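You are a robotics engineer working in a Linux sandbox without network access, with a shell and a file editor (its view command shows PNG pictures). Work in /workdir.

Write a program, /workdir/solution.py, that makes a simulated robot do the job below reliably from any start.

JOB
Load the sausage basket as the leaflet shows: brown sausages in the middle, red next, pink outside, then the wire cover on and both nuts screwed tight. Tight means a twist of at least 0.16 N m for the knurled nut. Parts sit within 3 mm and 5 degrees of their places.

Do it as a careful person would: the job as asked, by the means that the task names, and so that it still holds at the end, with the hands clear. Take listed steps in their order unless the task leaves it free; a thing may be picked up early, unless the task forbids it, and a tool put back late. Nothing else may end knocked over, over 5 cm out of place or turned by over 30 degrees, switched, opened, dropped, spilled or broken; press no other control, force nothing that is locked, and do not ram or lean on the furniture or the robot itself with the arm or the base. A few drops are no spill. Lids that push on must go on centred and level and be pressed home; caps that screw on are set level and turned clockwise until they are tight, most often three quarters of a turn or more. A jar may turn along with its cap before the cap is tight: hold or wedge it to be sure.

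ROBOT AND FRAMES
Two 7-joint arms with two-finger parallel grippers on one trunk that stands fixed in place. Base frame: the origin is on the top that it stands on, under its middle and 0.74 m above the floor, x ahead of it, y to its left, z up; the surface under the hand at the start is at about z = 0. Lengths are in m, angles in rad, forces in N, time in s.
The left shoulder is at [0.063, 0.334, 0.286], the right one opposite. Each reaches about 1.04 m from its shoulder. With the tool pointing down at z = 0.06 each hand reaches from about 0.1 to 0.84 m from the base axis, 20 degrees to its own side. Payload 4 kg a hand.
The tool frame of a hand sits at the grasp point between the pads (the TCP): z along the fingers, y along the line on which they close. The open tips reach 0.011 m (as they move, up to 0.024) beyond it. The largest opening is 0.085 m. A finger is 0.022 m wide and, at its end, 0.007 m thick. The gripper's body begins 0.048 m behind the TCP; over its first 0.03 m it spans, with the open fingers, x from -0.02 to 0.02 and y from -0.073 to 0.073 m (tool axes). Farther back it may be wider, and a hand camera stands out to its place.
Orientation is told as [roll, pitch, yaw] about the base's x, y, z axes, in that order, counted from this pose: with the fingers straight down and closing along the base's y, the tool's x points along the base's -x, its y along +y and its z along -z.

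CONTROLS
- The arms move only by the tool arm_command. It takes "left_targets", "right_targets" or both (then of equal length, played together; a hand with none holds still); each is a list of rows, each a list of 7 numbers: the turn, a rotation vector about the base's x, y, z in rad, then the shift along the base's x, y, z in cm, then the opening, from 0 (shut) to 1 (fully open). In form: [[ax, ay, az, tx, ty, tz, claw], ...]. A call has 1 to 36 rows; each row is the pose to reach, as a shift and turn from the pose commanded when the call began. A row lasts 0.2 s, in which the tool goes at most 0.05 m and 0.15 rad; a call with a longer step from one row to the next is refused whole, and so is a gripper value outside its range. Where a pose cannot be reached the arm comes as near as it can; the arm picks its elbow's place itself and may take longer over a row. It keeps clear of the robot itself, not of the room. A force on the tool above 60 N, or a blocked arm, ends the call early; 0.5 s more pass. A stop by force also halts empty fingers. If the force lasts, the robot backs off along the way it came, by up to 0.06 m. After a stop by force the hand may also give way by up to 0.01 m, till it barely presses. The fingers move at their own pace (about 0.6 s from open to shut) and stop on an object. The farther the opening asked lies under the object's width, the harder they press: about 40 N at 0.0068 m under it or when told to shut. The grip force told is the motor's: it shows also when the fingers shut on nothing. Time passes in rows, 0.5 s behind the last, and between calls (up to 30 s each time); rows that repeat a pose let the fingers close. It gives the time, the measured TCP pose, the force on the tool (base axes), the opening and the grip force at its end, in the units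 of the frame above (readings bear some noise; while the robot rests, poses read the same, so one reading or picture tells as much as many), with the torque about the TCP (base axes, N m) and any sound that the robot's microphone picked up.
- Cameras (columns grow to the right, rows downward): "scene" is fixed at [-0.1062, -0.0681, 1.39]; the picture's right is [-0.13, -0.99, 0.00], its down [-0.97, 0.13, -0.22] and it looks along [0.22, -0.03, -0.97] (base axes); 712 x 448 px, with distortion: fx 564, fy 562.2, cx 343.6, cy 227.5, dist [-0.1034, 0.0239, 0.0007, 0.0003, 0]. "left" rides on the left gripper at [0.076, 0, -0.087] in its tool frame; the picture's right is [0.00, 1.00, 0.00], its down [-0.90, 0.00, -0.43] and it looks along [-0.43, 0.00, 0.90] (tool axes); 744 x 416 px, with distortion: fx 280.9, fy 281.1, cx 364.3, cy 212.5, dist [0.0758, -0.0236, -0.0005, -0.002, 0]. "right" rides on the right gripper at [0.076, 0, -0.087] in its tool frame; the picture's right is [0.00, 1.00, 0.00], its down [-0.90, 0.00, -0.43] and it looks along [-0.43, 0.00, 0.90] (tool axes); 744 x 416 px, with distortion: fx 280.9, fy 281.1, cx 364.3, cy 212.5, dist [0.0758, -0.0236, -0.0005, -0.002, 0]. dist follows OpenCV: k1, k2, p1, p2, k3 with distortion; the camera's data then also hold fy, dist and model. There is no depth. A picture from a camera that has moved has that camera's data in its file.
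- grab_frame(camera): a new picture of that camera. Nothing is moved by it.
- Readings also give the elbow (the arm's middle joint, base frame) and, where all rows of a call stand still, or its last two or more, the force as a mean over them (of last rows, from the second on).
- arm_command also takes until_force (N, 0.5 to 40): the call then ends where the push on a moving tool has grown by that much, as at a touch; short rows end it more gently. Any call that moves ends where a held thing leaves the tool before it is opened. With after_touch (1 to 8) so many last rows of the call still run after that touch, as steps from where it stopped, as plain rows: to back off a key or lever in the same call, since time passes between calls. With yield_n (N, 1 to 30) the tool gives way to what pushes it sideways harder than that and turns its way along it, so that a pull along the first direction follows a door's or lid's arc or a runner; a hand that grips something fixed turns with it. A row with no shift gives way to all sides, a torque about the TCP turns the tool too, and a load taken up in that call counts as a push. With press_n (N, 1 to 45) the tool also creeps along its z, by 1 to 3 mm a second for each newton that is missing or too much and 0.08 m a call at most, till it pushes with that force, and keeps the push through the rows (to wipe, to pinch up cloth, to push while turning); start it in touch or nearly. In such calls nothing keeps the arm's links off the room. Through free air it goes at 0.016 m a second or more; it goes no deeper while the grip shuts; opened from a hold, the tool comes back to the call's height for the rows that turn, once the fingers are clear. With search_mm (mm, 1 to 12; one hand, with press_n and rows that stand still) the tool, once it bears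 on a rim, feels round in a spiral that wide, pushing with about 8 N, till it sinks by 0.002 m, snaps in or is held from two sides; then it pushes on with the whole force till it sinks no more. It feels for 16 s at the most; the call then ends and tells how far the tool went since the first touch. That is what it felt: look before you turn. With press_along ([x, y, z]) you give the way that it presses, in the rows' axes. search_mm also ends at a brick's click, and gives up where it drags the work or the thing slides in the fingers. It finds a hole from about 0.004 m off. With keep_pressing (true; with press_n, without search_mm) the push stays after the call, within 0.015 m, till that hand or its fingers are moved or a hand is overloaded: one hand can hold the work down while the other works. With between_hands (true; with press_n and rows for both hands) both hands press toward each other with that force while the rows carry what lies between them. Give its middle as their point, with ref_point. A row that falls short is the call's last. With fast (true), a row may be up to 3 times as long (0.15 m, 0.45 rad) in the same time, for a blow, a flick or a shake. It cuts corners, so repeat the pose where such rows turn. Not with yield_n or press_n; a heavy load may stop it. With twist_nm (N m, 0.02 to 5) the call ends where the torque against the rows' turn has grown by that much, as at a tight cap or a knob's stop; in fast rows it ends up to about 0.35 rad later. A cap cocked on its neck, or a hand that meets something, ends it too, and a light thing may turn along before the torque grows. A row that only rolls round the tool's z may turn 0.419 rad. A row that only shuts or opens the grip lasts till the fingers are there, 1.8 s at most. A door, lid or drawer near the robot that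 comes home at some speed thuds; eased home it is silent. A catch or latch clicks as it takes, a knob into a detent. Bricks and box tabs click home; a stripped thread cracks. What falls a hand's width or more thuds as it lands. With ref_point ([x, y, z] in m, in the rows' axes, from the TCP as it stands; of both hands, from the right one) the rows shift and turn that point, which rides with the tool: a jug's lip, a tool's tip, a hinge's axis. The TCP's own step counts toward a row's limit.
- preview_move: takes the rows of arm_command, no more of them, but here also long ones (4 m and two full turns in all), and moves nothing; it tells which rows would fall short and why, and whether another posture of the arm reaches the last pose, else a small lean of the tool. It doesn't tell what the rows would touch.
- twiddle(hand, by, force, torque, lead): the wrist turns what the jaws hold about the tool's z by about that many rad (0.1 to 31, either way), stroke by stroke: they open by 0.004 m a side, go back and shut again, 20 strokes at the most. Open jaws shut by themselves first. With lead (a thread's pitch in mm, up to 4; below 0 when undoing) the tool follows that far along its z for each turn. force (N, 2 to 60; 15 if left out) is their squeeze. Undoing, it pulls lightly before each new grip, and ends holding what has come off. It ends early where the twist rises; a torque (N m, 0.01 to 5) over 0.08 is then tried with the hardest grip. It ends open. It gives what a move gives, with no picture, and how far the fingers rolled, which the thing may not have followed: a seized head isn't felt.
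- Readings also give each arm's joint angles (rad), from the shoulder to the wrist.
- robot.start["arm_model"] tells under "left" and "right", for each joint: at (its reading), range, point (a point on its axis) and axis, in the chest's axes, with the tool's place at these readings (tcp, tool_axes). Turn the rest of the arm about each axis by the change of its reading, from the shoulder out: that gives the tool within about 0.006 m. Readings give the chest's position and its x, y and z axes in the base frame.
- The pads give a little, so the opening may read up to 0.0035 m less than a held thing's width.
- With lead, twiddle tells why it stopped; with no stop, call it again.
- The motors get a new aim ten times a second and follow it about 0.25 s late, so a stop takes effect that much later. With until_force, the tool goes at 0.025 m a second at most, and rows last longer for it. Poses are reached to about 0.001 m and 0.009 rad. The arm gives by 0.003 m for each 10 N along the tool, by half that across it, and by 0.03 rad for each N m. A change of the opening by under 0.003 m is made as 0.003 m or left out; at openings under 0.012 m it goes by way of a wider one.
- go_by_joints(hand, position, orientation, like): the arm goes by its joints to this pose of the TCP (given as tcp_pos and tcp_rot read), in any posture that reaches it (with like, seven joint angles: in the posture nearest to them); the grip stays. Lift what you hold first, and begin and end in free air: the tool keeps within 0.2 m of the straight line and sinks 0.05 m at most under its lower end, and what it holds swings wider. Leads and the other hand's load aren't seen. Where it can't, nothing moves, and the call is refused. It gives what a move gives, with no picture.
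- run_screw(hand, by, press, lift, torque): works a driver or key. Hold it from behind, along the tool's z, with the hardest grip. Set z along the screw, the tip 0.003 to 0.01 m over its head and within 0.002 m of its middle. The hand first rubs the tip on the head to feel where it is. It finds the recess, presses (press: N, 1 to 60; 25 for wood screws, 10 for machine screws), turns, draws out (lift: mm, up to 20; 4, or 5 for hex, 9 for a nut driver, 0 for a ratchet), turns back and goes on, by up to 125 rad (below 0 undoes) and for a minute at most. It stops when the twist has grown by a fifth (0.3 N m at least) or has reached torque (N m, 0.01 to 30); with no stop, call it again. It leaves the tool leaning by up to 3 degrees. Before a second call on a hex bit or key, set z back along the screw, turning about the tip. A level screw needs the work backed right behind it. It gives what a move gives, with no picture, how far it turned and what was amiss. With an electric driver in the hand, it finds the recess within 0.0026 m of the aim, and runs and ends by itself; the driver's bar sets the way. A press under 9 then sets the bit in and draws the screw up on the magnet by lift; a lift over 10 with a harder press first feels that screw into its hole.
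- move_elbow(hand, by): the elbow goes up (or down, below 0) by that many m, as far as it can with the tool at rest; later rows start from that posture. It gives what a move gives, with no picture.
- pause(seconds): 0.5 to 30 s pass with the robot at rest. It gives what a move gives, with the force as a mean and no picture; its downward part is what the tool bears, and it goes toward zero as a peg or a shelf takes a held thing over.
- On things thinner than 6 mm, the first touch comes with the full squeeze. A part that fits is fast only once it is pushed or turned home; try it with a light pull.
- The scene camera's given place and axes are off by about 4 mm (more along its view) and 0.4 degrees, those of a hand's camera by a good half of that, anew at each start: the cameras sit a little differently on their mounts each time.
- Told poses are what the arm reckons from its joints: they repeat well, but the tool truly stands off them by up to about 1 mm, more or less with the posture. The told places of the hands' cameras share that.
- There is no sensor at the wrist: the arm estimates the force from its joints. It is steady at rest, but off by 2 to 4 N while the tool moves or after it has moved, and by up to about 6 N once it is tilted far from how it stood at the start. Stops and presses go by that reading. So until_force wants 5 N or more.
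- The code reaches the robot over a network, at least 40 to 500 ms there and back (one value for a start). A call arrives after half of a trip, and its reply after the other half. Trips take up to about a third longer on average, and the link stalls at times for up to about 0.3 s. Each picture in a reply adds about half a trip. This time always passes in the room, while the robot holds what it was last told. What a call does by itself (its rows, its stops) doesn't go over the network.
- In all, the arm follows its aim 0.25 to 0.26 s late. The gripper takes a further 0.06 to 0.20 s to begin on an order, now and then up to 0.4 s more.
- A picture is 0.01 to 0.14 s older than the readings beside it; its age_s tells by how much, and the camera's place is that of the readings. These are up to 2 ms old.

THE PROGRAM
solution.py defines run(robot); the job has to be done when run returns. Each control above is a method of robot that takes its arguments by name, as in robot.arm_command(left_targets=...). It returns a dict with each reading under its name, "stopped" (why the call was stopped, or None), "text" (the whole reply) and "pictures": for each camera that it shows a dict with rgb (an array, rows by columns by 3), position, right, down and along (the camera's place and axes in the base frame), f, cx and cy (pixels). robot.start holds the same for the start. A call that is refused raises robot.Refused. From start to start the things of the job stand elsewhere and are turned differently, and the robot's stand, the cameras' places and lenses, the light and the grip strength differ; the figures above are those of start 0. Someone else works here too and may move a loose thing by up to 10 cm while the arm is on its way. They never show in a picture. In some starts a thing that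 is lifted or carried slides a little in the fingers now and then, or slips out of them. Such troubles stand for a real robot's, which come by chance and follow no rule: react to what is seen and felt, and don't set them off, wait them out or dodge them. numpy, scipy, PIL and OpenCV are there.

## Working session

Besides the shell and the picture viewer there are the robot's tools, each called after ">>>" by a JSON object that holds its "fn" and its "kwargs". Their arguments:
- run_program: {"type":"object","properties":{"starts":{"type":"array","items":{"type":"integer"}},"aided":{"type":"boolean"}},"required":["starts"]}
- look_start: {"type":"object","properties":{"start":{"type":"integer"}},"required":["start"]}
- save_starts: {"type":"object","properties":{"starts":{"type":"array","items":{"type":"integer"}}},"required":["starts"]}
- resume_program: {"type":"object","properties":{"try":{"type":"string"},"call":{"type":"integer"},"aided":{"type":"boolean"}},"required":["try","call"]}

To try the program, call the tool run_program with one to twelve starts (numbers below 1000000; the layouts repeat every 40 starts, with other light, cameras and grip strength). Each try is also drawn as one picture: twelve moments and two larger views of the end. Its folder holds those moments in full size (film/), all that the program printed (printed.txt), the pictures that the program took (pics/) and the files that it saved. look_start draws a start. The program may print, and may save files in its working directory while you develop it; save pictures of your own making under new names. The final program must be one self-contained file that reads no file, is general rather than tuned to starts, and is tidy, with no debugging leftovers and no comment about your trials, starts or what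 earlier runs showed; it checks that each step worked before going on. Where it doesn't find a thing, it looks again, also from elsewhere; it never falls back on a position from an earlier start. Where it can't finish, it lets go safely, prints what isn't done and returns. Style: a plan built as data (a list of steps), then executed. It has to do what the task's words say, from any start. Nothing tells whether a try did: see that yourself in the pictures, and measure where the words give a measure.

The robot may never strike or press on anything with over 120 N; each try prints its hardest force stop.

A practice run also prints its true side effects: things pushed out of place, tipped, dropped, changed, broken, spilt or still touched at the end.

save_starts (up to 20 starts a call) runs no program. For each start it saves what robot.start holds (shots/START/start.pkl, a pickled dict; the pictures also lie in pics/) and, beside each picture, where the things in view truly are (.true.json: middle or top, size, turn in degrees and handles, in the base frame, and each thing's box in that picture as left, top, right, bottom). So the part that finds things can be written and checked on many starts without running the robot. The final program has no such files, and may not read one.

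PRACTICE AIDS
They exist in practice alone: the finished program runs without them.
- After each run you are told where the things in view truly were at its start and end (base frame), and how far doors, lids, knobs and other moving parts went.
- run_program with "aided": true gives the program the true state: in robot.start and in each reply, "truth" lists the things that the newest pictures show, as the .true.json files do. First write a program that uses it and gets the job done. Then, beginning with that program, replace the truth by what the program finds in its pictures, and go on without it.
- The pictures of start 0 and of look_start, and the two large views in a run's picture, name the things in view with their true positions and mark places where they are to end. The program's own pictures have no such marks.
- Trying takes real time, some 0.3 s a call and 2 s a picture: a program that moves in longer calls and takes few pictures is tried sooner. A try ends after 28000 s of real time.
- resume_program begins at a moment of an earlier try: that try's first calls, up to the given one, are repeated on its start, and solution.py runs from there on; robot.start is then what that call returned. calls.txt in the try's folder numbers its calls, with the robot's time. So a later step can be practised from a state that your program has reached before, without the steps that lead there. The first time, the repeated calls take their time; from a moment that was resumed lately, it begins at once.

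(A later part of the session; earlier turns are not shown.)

View /workdir/tmp/a.png

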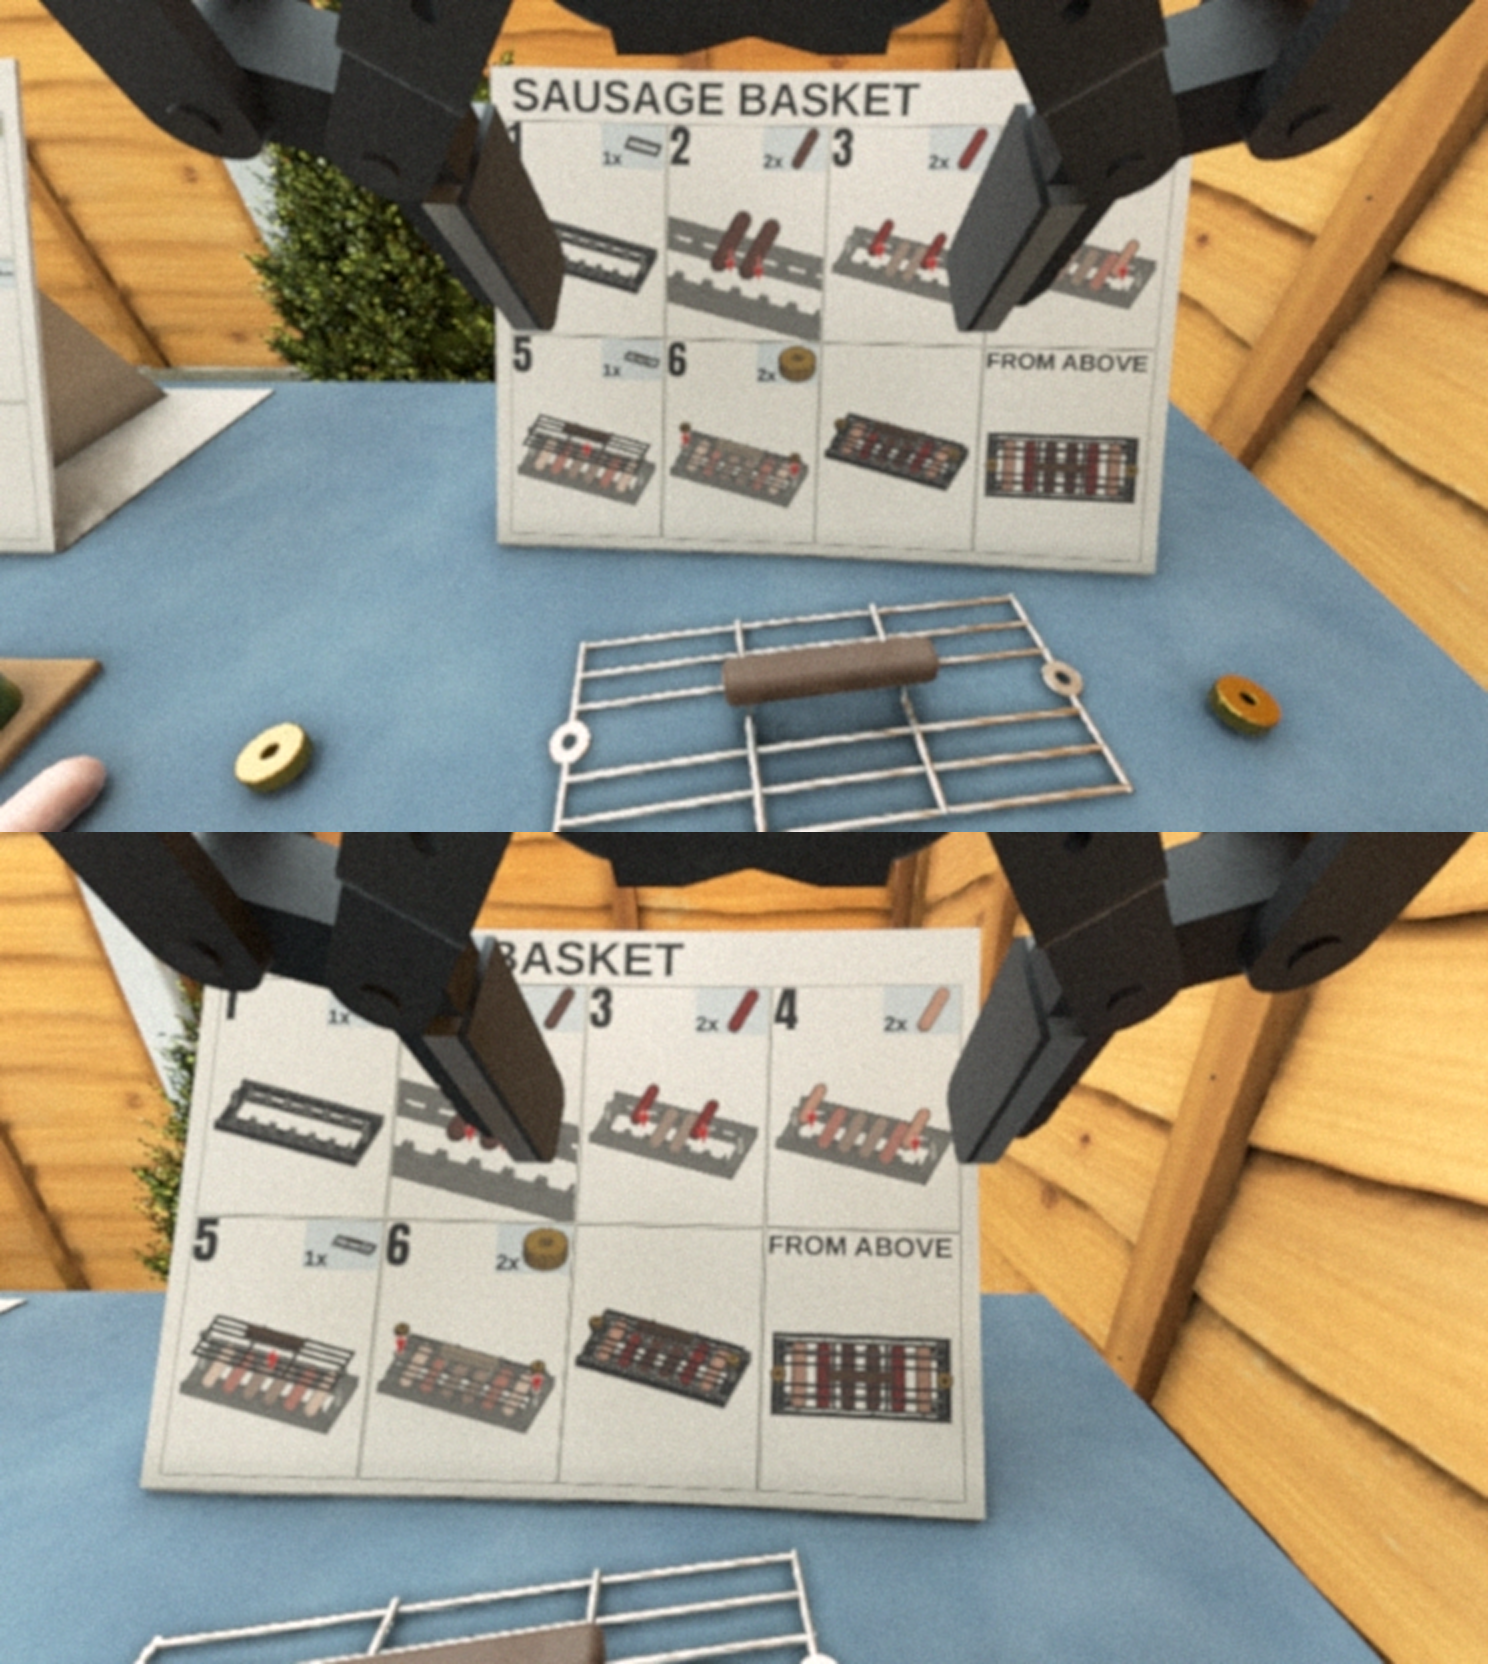

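View /workdir/tmp/b.png

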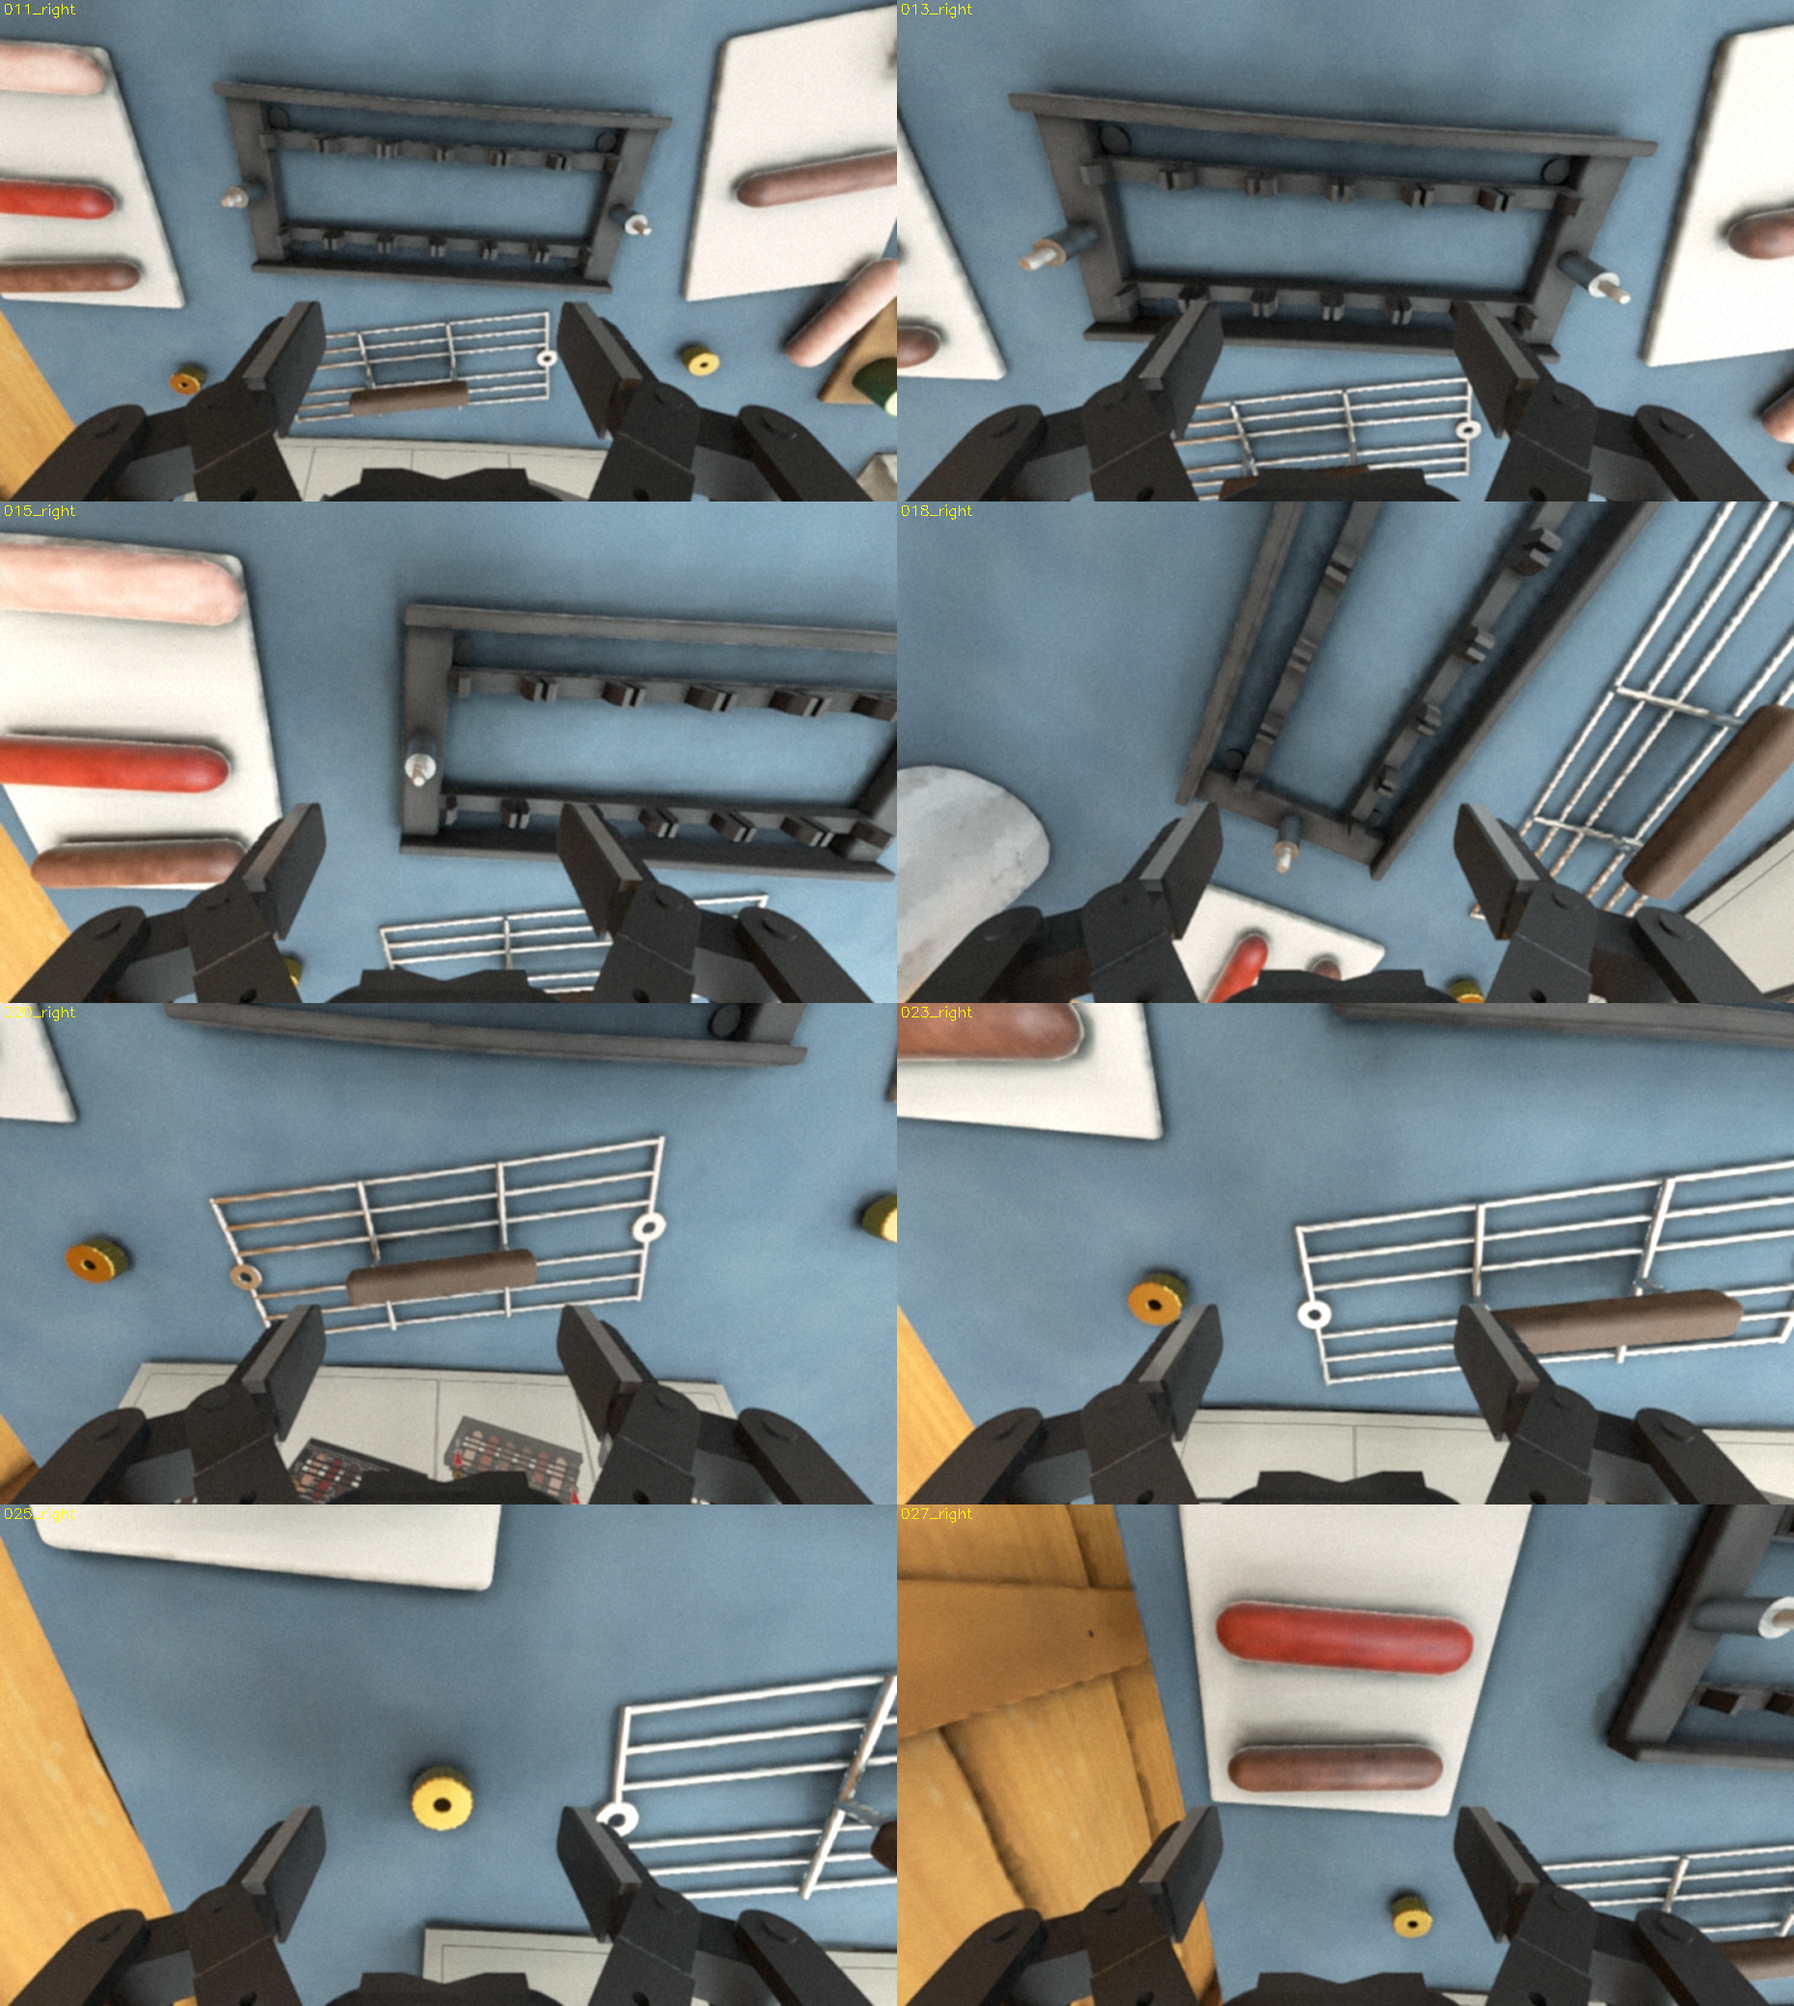

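```bash
cd /workdir; cat > tools/geo.py <<'E'
import json,numpy as np,cv2
def load(f):
    c=json.load(open(f[:-4]+'.json')); c['rgb']=cv2.imread(f)[...,::-1].copy(); return c
def proj(c,P):
    P=np.asarray(P,float); D=P-np.array(c['position']); z=D@np.array(c['along'])
    x=D@np.array(c['right'])/z; y=D@np.array(c['down'])/z
    k1,k2,p1,p2,k3=c['dist']; r2=x*x+y*y; s=1+k1*r2+k2*r2**2+k3*r2**3
    xd=x*s+2*p1*x*y+p2*(r2+2*x*x); yd=y*s+p1*(r2+2*y*y)+2*p2*x*y
    return np.stack([c['f']*xd+c['cx'],c['fy']*yd+c['cy']],-1)
def ray(c,uv):
    K=np.array([[c['f'],0,c['cx']],[0,c['fy'],c['cy']],[0,0,1]])
    n=cv2.undistortPointsIter(np.array(uv,float).reshape(-1,1,2),K,np.array(c['dist'],float),None,None,(3,50,1e-9)).reshape(-1,2)
    d=n[:,:1]*c['right']+n[:,1:]*c['down']+c['along']; return d/np.linalg.norm(d,axis=1,keepdims=True)
def tri(obs):
    A=0;b=0
    for c,uv in obs:
        d=ray(c,uv)[0];M=np.eye(3)-np.outer(d,d);A=A+M;b=b+M@c['position']
    p=np.linalg.solve(A,b); return p,[np.round(proj(c,p)-uv,1) for c,uv in obs]
def ortho(c,ctr,yaw,w,h,z,res):
    u=(np.arange(int(w/res))*res-w/2);v=(np.arange(int(h/res))*res-h/2)
    U,V=np.meshgrid(u,v);a=np.array([np.cos(yaw),np.sin(yaw)]);b=np.array([np.sin(yaw),-np.cos(yaw)])
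    P=np.dstack([ctr[0]+U*a[0]+V*b[0],ctr[1]+U*a[1]+V*b[1],np.full_like(U,z)])
    m=proj(c,P).astype(np.float32); return cv2.remap(c['rgb'],m[...,0],m[...,1],cv2.INTER_CUBIC)
def crop(c,x0,y0,x1,y1,s,gamma=1,step=10):
    im=c['rgb'][y0:y1,x0:x1]; im=(255*(im/255.)**gamma).astype(np.uint8)
    im=cv2.resize(im,None,fx=s,fy=s,interpolation=cv2.INTER_CUBIC)
    for x in range((x0//step+1)*step,x1,step):
        X=int((x-x0+.5)*s); cv2.line(im,(X,0),(X,6),(255,255,0)); 
        if x%(2*step)==0: cv2.putText(im,str(x),(X-12,18),0,0.4,(255,255,0))
    for y in range((y0//step+1)*step,y1,step):
        Y=int((y-y0+.5)*s); cv2.line(im,(0,Y),(6,Y),(255,255,0)); 
        if y%(2*step)==0: cv2.putText(im,str(y),(8,Y+4),0,0.4,(255,255,0))
    return im
def save(f,im): cv2.imwrite(f,im[...,::-1])
E
python3 - <<'E'
import sys; sys.path.insert(0,'/workdir/tools')
from geo import *
P='/workdir/runs/004_start0/pics/'
a=load(P+'013_right.png');b=load(P+'015_right.png')
save('/workdir/tmp/a.png',np.vstack([crop(a,80,60,400,300,5,0.6),crop(b,320,70,640,310,5,0.6)])[::1])
E
```

```text
(no output)
```

View /workdir/tmp/a.png

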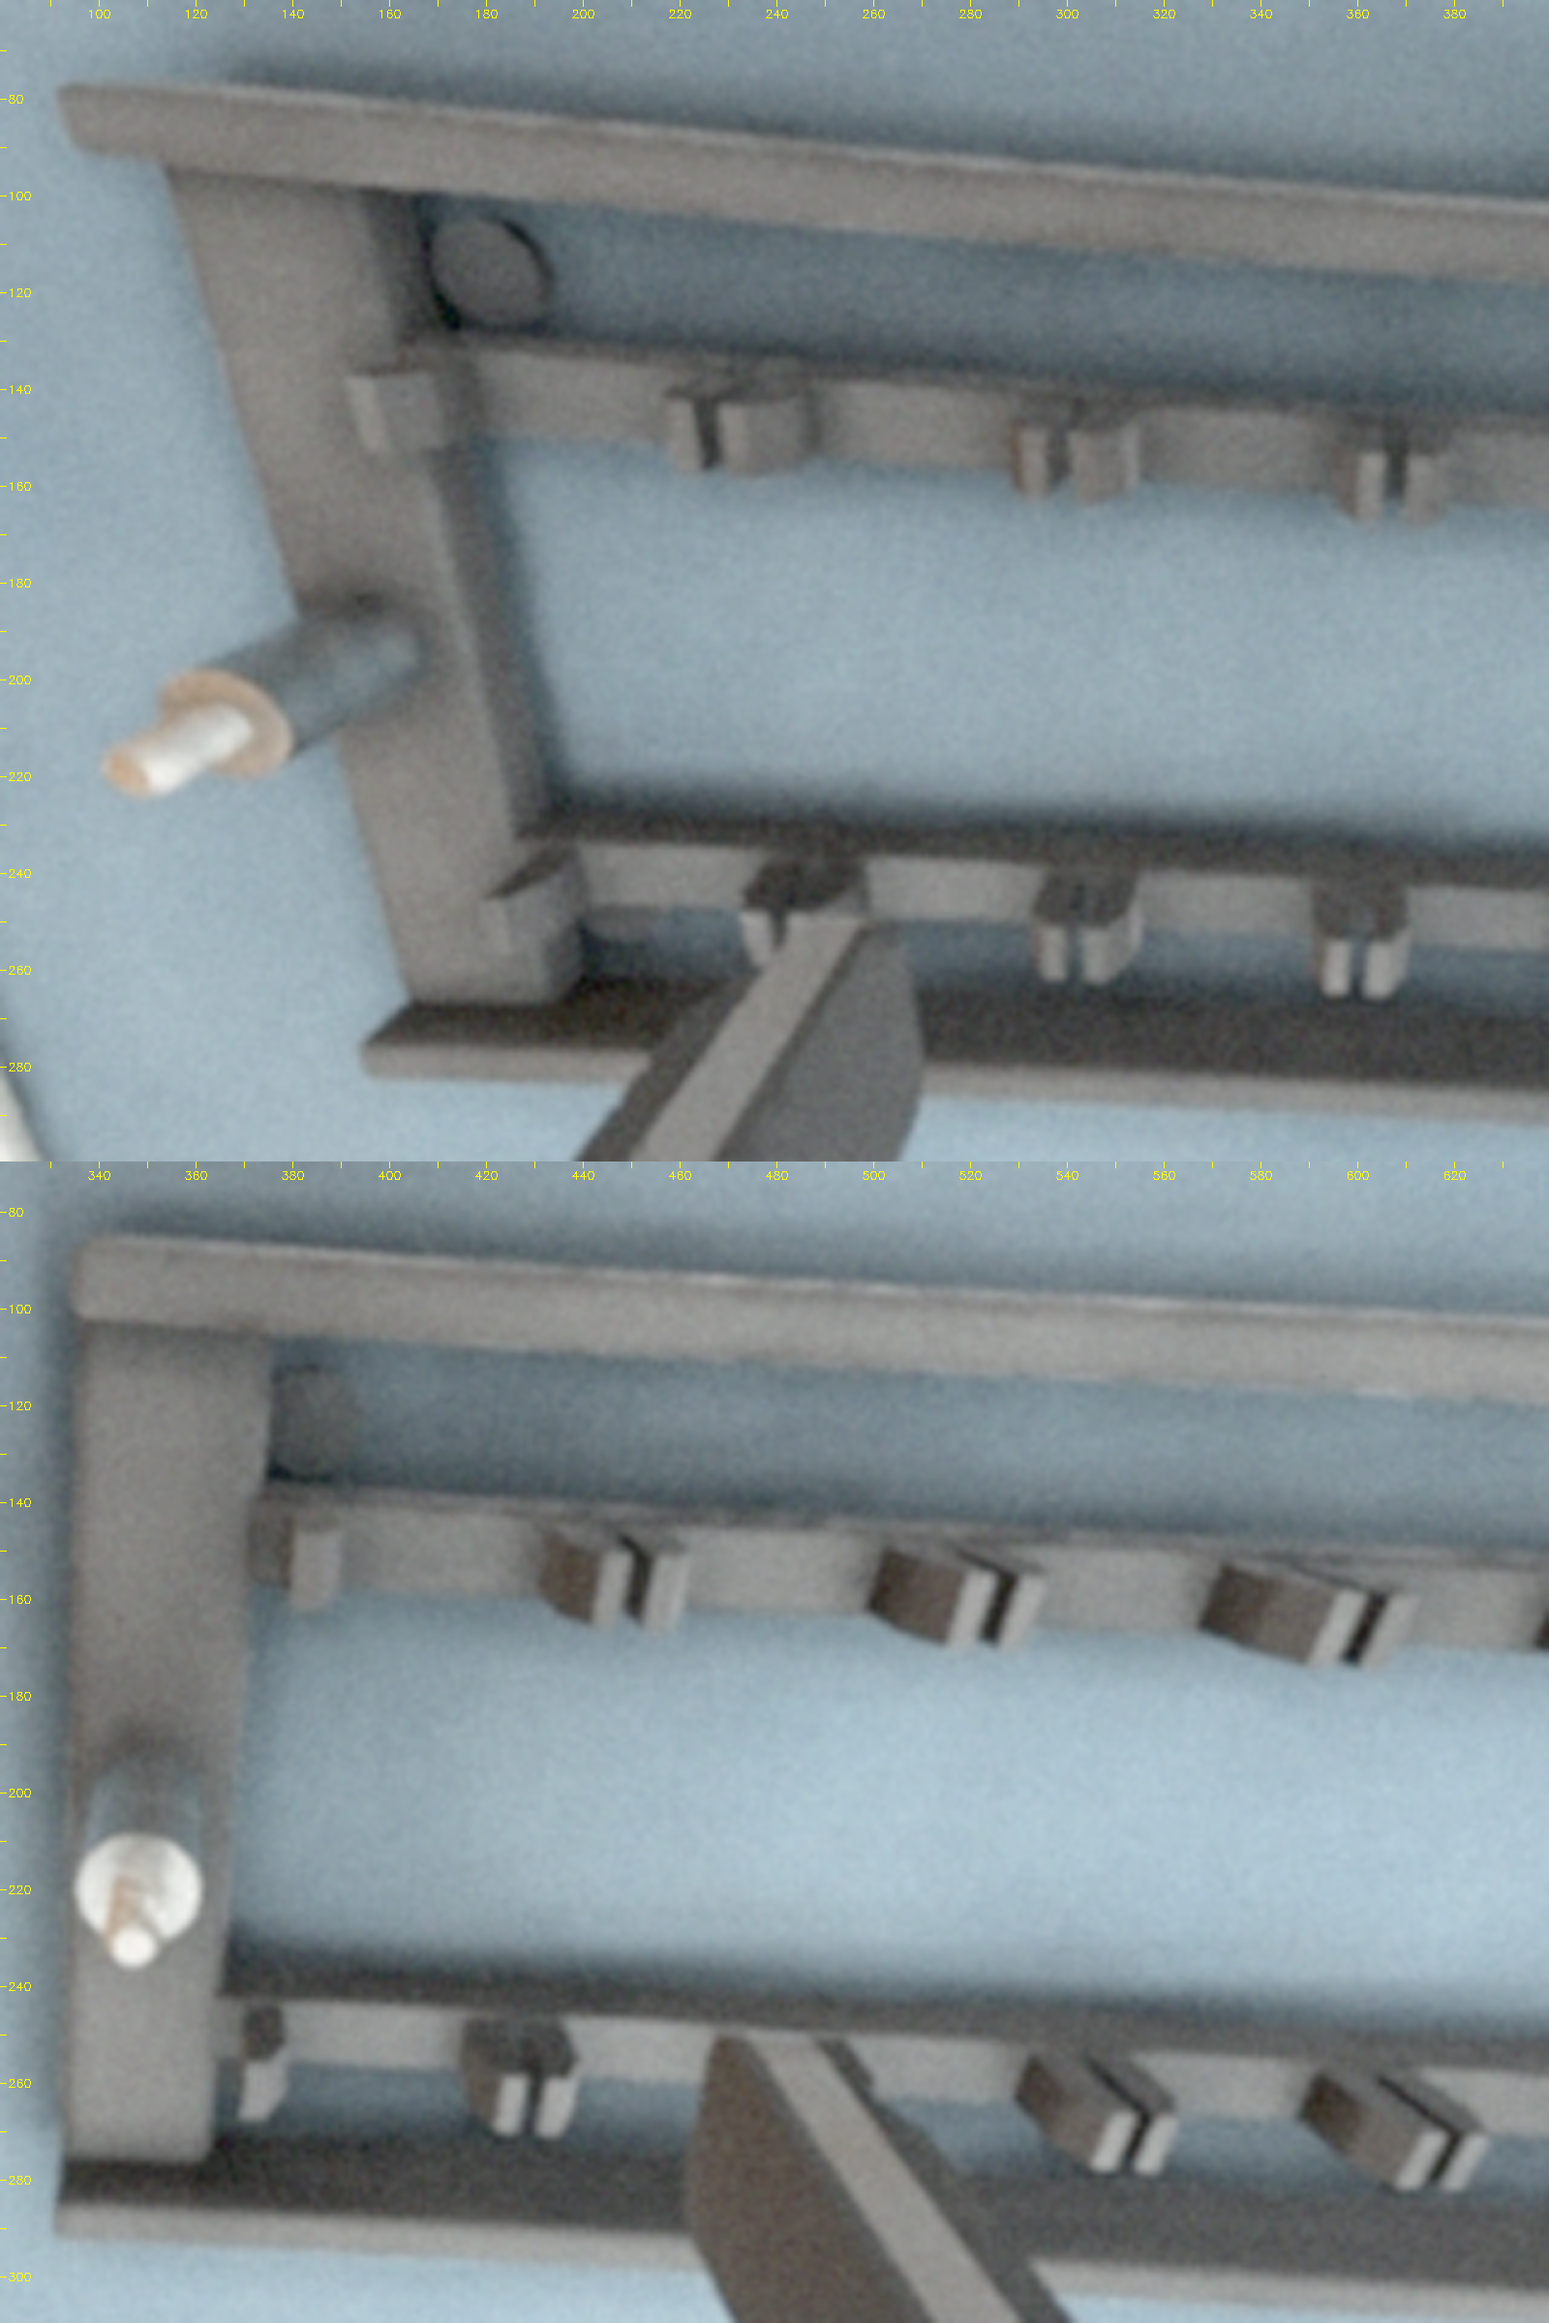

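```bash
cd /workdir; python3 - <<'E'
import sys; sys.path.insert(0,'/workdir/tools')
from geo import *
np.set_printoptions(precision=4,suppress=True)
P='/workdir/runs/004_start0/pics/'
a=load(P+'013_right.png');b=load(P+'015_right.png')
yaw=np.radians(-94+90); R=np.array([[np.cos(yaw),-np.sin(yaw),0],[np.sin(yaw),np.cos(yaw),0],[0,0,1]])
for n,p,q in [('tip',(105.5,219),(347,231.5)),('shoulder',(126.5,209),(348.5,220)),('postbot',(155,193),(350,202)),('wall near out',(91.5,77),(335.5,85.5)),('wall near in',(97,91),(335,101.5)),('wall far out',(155,281.5),(331,290.5)),('wall far in',(154.5,275),(331,284)),('d1',(226,149),(451.5,157.5)),('d2',(298.5,154.5),(524.5,162)),('d3',(368,159.5),(601,166)),('f3',(360,259.5),(555,272.5)),('endbar far out',(164,266.5),(333,275)),('endbar/rail far',(186,232.5),(364.5,242)),('foot',(181,116),(384,123))]:
    X,e=tri([(a,p),(b,q)]); print(n,X,(X-[0.245,-0.111,0])@R,e)
c=load(P+'020_right.png');d=load(P+'023_right.png');e=load(P+'025_right.png')
save('/workdir/tmp/a.png',np.vstack([crop(c,160,100,560,290,4,0.8),crop(d,320,140,720,330,4,0.8)]))
E
```

```text
tip [ 0.2352 -0.2377  0.0475] [-0.0009 -0.1271  0.0475] [array([-0.1,  1. ]), array([ 0.1, -1. ])]
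shoulder [ 0.2357 -0.2376  0.0344] [-0.0004 -0.127   0.0344] [array([-0.1,  0.7]), array([ 0.1, -0.7])]
postbot [ 0.2354 -0.2378  0.0114] [-0.0007 -0.1272  0.0114] [array([-0. ,  0.4]), array([ 0.1, -0.4])]
wall near out [ 0.1724 -0.2429  0.0178] [-0.0632 -0.1366  0.0178] [array([0.1, 0.4]), array([ 0. , -0.4])]
wall near in [ 0.179  -0.2435  0.017 ] [-0.0566 -0.1368  0.017 ] [array([0.4, 1.3]), array([ 0. , -1.3])]
wall far out [ 0.2964 -0.2515  0.0188] [ 0.0611 -0.1366  0.0188] [array([-0. ,  0.1]), array([ 0. , -0.1])]
wall far in [ 0.2921 -0.2514  0.0175] [ 0.0568 -0.1368  0.0175] [array([-0.1,  0.2]), array([ 0. , -0.2])]
d1 [ 0.2054 -0.1844  0.0234] [-0.0344 -0.076   0.0234] [array([0. , 0.8]), array([ 0.1, -0.9])]
d2 [ 0.2084 -0.1466  0.0223] [-0.034  -0.038   0.0223] [array([-0.,  1.]), array([ 0.2, -1.1])]
d3 [ 0.2111 -0.1081  0.0224] [-0.034   0.0005  0.0224] [array([-0.1,  0.9]), array([ 0.2, -1. ])]
f3 [ 0.2773 -0.1131  0.0237] [0.0323 0.0002 0.0237] [array([-0. ,  0.5]), array([-0. , -0.5])]
endbar far out [ 0.2919 -0.251   0.0083] [ 0.0566 -0.1364  0.0083] [array([-0. ,  0.2]), array([ 0. , -0.1])]
endbar/rail far [ 0.2648 -0.2291  0.0087] [ 0.028  -0.1165  0.0087] [array([-0.1,  0.6]), array([ 0.1, -0.6])]
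foot [ 0.192  -0.2178 -0.0019] [-0.0454 -0.1102 -0.0019] [array([0. , 0.3]), array([ 0. , -0.3])]
```

View /workdir/tmp/a.png

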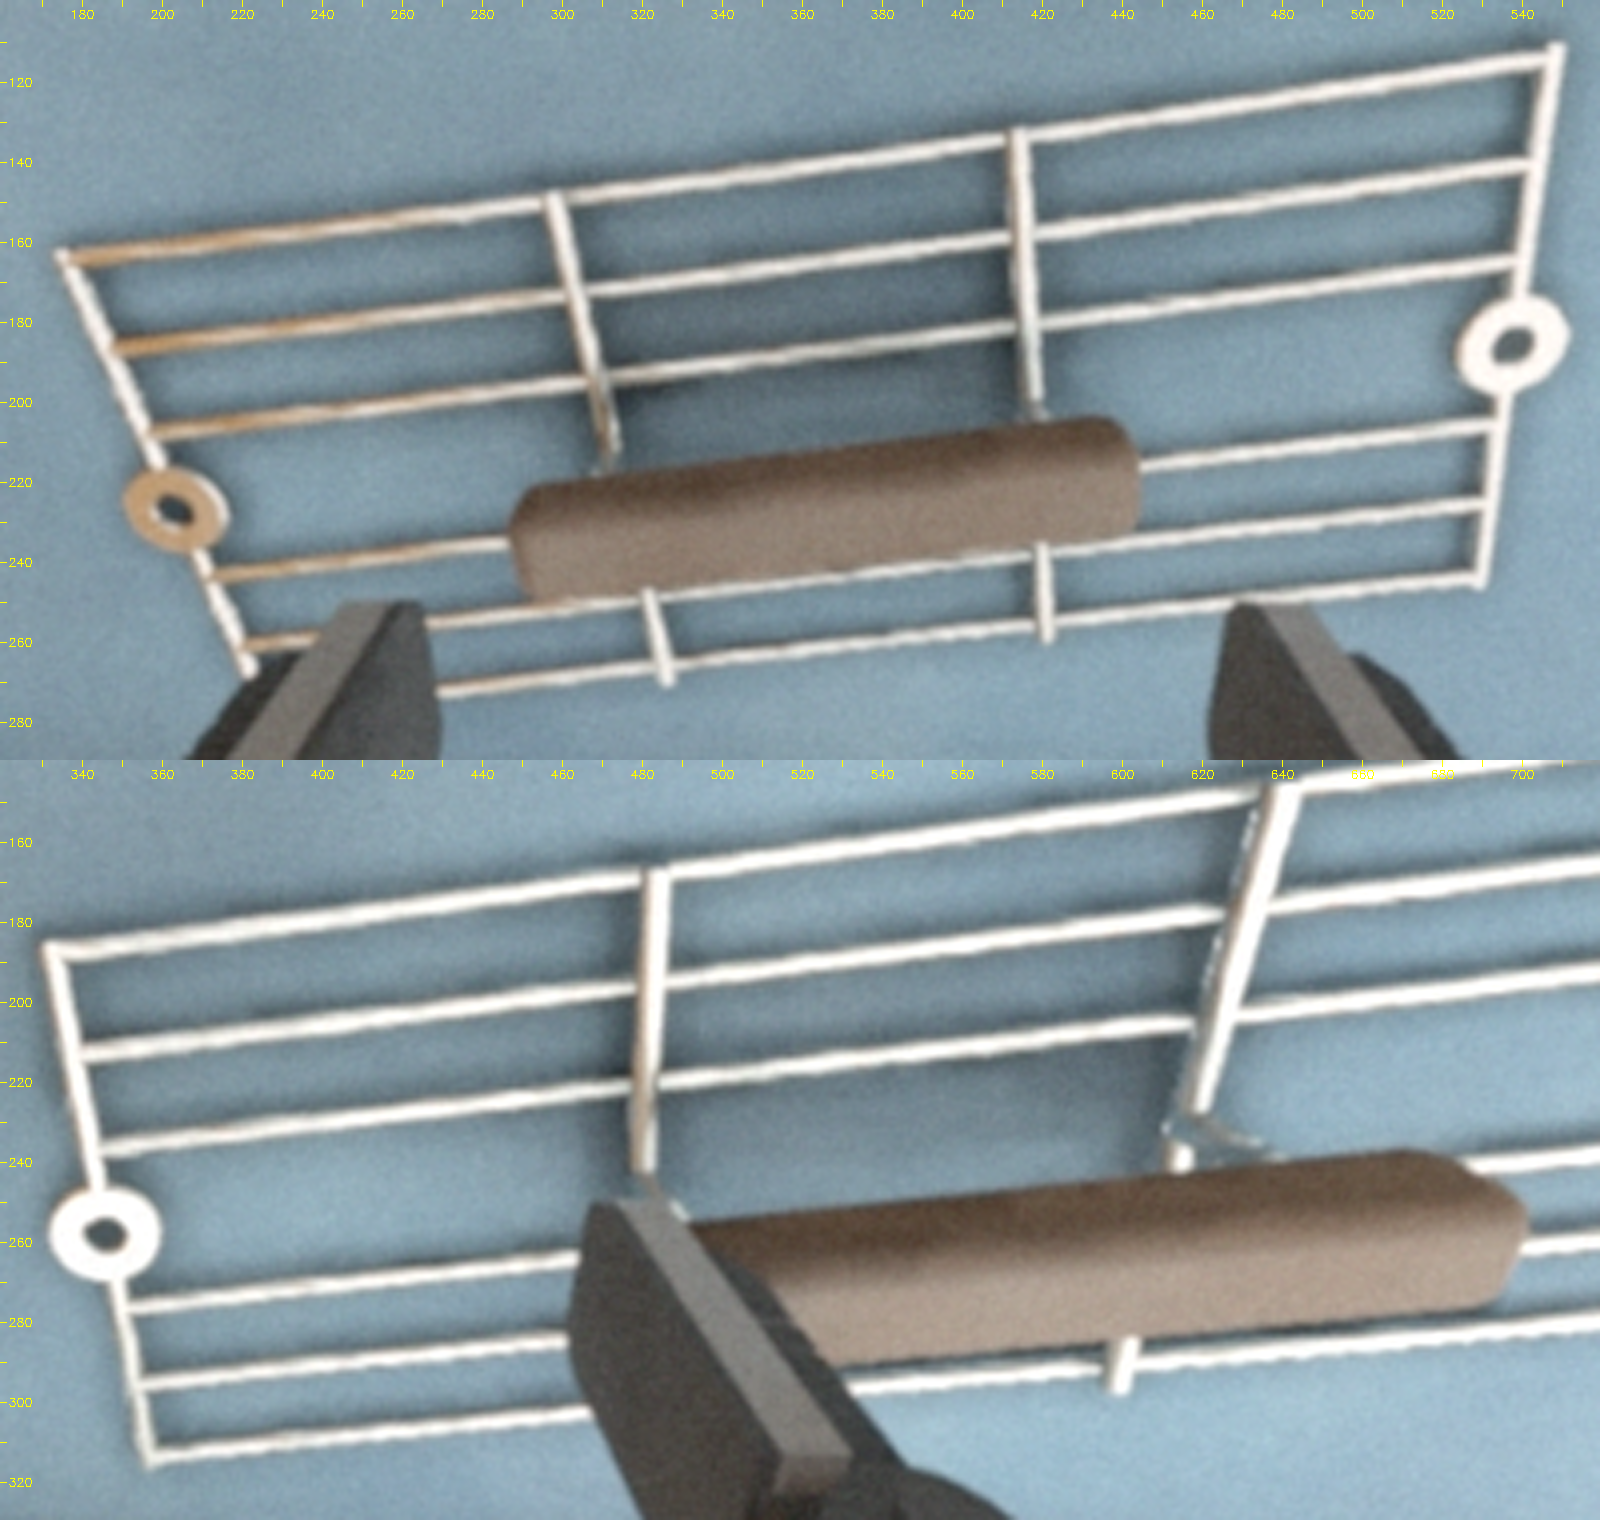

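```bash
cd /workdir; python3 - <<'E'
import sys; sys.path.insert(0,'/workdir/tools')
from geo import *
np.set_printoptions(precision=4,suppress=True)
P='/workdir/runs/004_start0/pics/'
a=load(P+'020_right.png');b=load(P+'023_right.png')
yaw=np.radians(-82+90); R=np.array([[np.cos(yaw),-np.sin(yaw),0],[np.sin(yaw),np.cos(yaw),0],[0,0,1]])
for n,p,q in [('eye',(202.7,226.5),(345.2,257.8)),('w1',(175.5,164),(333,187)),('w2',(186.5,186.5),(338,213)),('w3',(196.5,207.5),(342.5,237)),('w4',(212,243),(350.5,276)),('w5',(219.5,260.5),(353.5,295)),('x1',(298,149),(483,168.5)),('x2',(414,133),(640,147)),('x2end',(421,259.5),(599,297.5)),('handle',(443.5,222),(700,259))]:
    X,e=tri([(a,p),(b,q)]); print(n,X,(X-[0.416,-0.137,0])@R,e)
def onz(c,uv,z):
    d=ray(c,uv)[0]; return c['position']+d*(z-c['position'][2])/d[2]
for uv in [(331,257.8),(359,257.8),(339.8,257.8),(350.5,257.8)]: print(onz(b,uv,-0.001))
s=load(P+'015_right.png')
for uv in [(335,220),(361,220)]: print(onz(s,uv,0.0344))
for uv in [(342,231.5),(352,231.5)]: print(onz(s,uv,0.0475))
for uv in [(342,218),(354,218)]: print(onz(s,uv,0.0344))
import pickle
for st in (0,1,7):
  d=pickle.load(open(f'/workdir/shots/{st}/start.pkl','rb'))
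  for h in ('left','right'):
    m=d['arm_model'][h]
    from scipy.spatial.transform import Rotation as Rot
    pts=[np.array(p) for p in m['point']];ax=[np.array(p) for p in m['axis']];tcp=np.array(m['tcp']);T=np.array(m['tool_axes']).T
    for i in range(6,-1,-1):
        Rm=Rot.from_rotvec(-m['at'][i]*ax[i]/np.linalg.norm(ax[i])).as_matrix()
        for j in range(i+1,7): pts[j]=pts[i]+Rm@(pts[j]-pts[i]); ax[j]=Rm@ax[j]
        tcp=pts[i]+Rm@(tcp-pts[i]);T=Rm@T
    if st<2: print(h,np.hstack([pts,ax]),tcp,T,sep='\n')
E
```

```text
eye [ 0.4313 -0.263  -0.    ] [-0.0024 -0.1269 -0.    ] [array([-0.2,  0.6]), array([ 0.2, -0.7])]
w1 [ 0.3815 -0.2687 -0.0001] [-0.0525 -0.1256 -0.0001] [array([-0.1,  0.3]), array([ 0. , -0.4])]
w2 [ 0.3986 -0.2665 -0.0007] [-0.0352 -0.1258 -0.0007] [array([-0.1,  0.6]), array([ 0.1, -0.7])]
w3 [ 0.4158 -0.2643 -0.0012] [-0.0179 -0.126  -0.0012] [array([-0.3,  0.8]), array([ 0.2, -1. ])]
w4 [ 0.4467 -0.2598 -0.0005] [ 0.0133 -0.1259 -0.0005] [array([-0.3,  0.6]), array([ 0.2, -0.8])]
w5 [ 0.4641 -0.2581 -0.0013] [ 0.0308 -0.1266 -0.0013] [array([-0.2,  0.5]), array([ 0.2, -0.7])]
x1 [ 0.3704 -0.1829  0.0008] [-0.0515 -0.0392  0.0008] [array([-0.1,  0.7]), array([ 0.2, -0.9])]
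x2 [ 0.3598 -0.1034  0.0012] [-0.051   0.0411  0.0012] [array([-0.1,  0.7]), array([ 0.3, -0.8])]
x2end [ 0.4616 -0.0905  0.0028] [0.0516 0.0397 0.0028] [array([-0.1,  0.6]), array([ 0.1, -0.7])]
handle [ 0.4076 -0.0867  0.0371] [-0.0014  0.051   0.0371] [array([ 0.1, -1.1]), array([-0.2,  1.4])]
[ 0.4325 -0.2727 -0.001 ]
[ 0.4327 -0.2539 -0.001 ]
[ 0.4325 -0.2668 -0.001 ]
[ 0.4326 -0.2596 -0.001 ]
[ 0.2361 -0.2448  0.0344]
[ 0.2362 -0.2311  0.0344]
[ 0.2357 -0.2402  0.0475]
[ 0.2358 -0.2353  0.0475]
[ 0.235  -0.241   0.0344]
[ 0.235  -0.2347  0.0344]
left
[[ 0.06    0.33   -0.1283  0.      0.     -1.    ]
 [ 0.06    0.3354  0.      0.      1.      0.    ]
 [ 0.06    0.3417  0.2104 -0.     -0.      1.    ]
 [ 0.0599  0.3354  0.4208  0.0001  1.      0.0001]
 [ 0.06    0.329   0.6293 -0.     -0.      1.    ]
 [ 0.06    0.3288  0.7351  0.0001  1.     -0.    ]
 [ 0.06    0.3286  0.9025  0.0001  0.0001  1.    ]]
[0.06   0.3286 1.0446]
[[-1.     -0.0001  0.0001]
 [ 0.0001 -1.      0.0001]
 [ 0.0001  0.0001  1.    ]]
right
[[ 0.06   -0.33   -0.1283  0.      0.      1.    ]
 [ 0.06   -0.3354  0.     -0.      1.      0.    ]
 [ 0.06   -0.3418  0.2104  0.     -0.     -1.    ]
 [ 0.06   -0.3354  0.4208  0.      1.      0.    ]
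 [ 0.06   -0.329   0.6293  0.      0.     -1.0001]
 [ 0.06   -0.3288  0.7352  0.0002  1.      0.    ]
 [ 0.06   -0.3287  0.9026  0.     -0.0001 -1.    ]]
[ 0.0601 -0.3287  1.0447]
[[-1.     -0.0003 -0.    ]
 [ 0.0003 -1.      0.0001]
 [-0.      0.0001  1.    ]]
left
[[ 0.06    0.33   -0.1283  0.      0.     -1.    ]
 [ 0.06    0.3354 -0.      0.      1.      0.    ]
 [ 0.06    0.3417  0.2104 -0.0001  0.      1.    ]
 [ 0.06    0.3354  0.4208 -0.      1.     -0.    ]
 [ 0.0599  0.329   0.6292 -0.0001  0.      1.    ]
 [ 0.0599  0.3288  0.7351  0.0001  1.      0.0001]
 [ 0.0598  0.3287  0.9026 -0.0001  0.      1.    ]]
[0.0598 0.3287 1.0446]
[[-1.     -0.0002 -0.0001]
 [ 0.0002 -1.      0.    ]
 [-0.0001  0.      1.    ]]
right
[[ 0.06   -0.33   -0.1283  0.      0.      1.    ]
 [ 0.06   -0.3354  0.      0.0001  1.      0.    ]
 [ 0.06   -0.3418  0.2104  0.0001  0.     -1.    ]
 [ 0.06   -0.3354  0.4208  0.      1.      0.    ]
 [ 0.0599 -0.329   0.6292  0.0001  0.0001 -1.    ]
 [ 0.0599 -0.3289  0.7351  0.0001  1.      0.0001]
 [ 0.0598 -0.3287  0.9026  0.0001  0.     -1.    ]]
[ 0.0599 -0.3287  1.0446]
[[-1.     -0.0002 -0.0001]
 [ 0.0002 -1.     -0.    ]
 [-0.0001 -0.      1.    ]]
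```

```bash
cd /workdir; python3 - <<'E'
import sys,pickle; sys.path.insert(0,'/workdir/tools')
from geo import *
from plan import things
np.set_printoptions(precision=3,suppress=True)
def onz(c,uv,z):
    d=ray(c,uv)[0]; return c['position']+d*(z-c['position'][2])/d[2]
c=load('/workdir/shots/0/pics/000_scene.png')
print('table corners',onz(c,(450,29),0),onz(c,(505,323),0),onz(c,(2,388),0))
print('ground/gravel board',onz(c,(463,335),-.74),onz(c,(474,440),-.74))
r=load('/workdir/shots/0/pics/000_right.png')
print(onz(r,(348,322),0),onz(r,(338,30),0))
ims=[]
for s in (0,1,2,3,4,13,25,30):
    c=load(f'/workdir/shots/{s}/pics/000_scene.png')
    im=ortho(c,(0.3,-0.2),-np.pi/2,2.0,1.2,0,0.0025)
    for y in np.arange(-1.2,0.8,0.1): 
        X=int((1.0-(y+0.2))/0.0025); cv2.line(im,(X,0),(X,10),(255,255,0)); cv2.putText(im,'%.1f'%y,(X-14,22),0,0.35,(255,255,0))
    ims.append(im)
save('/workdir/tmp/a.png',np.vstack([np.hstack(ims[i:i+2]) for i in range(0,8,2)]))
E
```

```text
table corners [ 0.74  -0.482  0.   ] [-0.081 -0.472  0.   ] [-0.082  0.783  0.   ]
ground/gravel board [-0.089 -0.521 -0.74 ] [-0.469 -0.497 -0.74 ]
[ 0.72  -0.485 -0.   ] [ 0.25  -0.484  0.   ]
```

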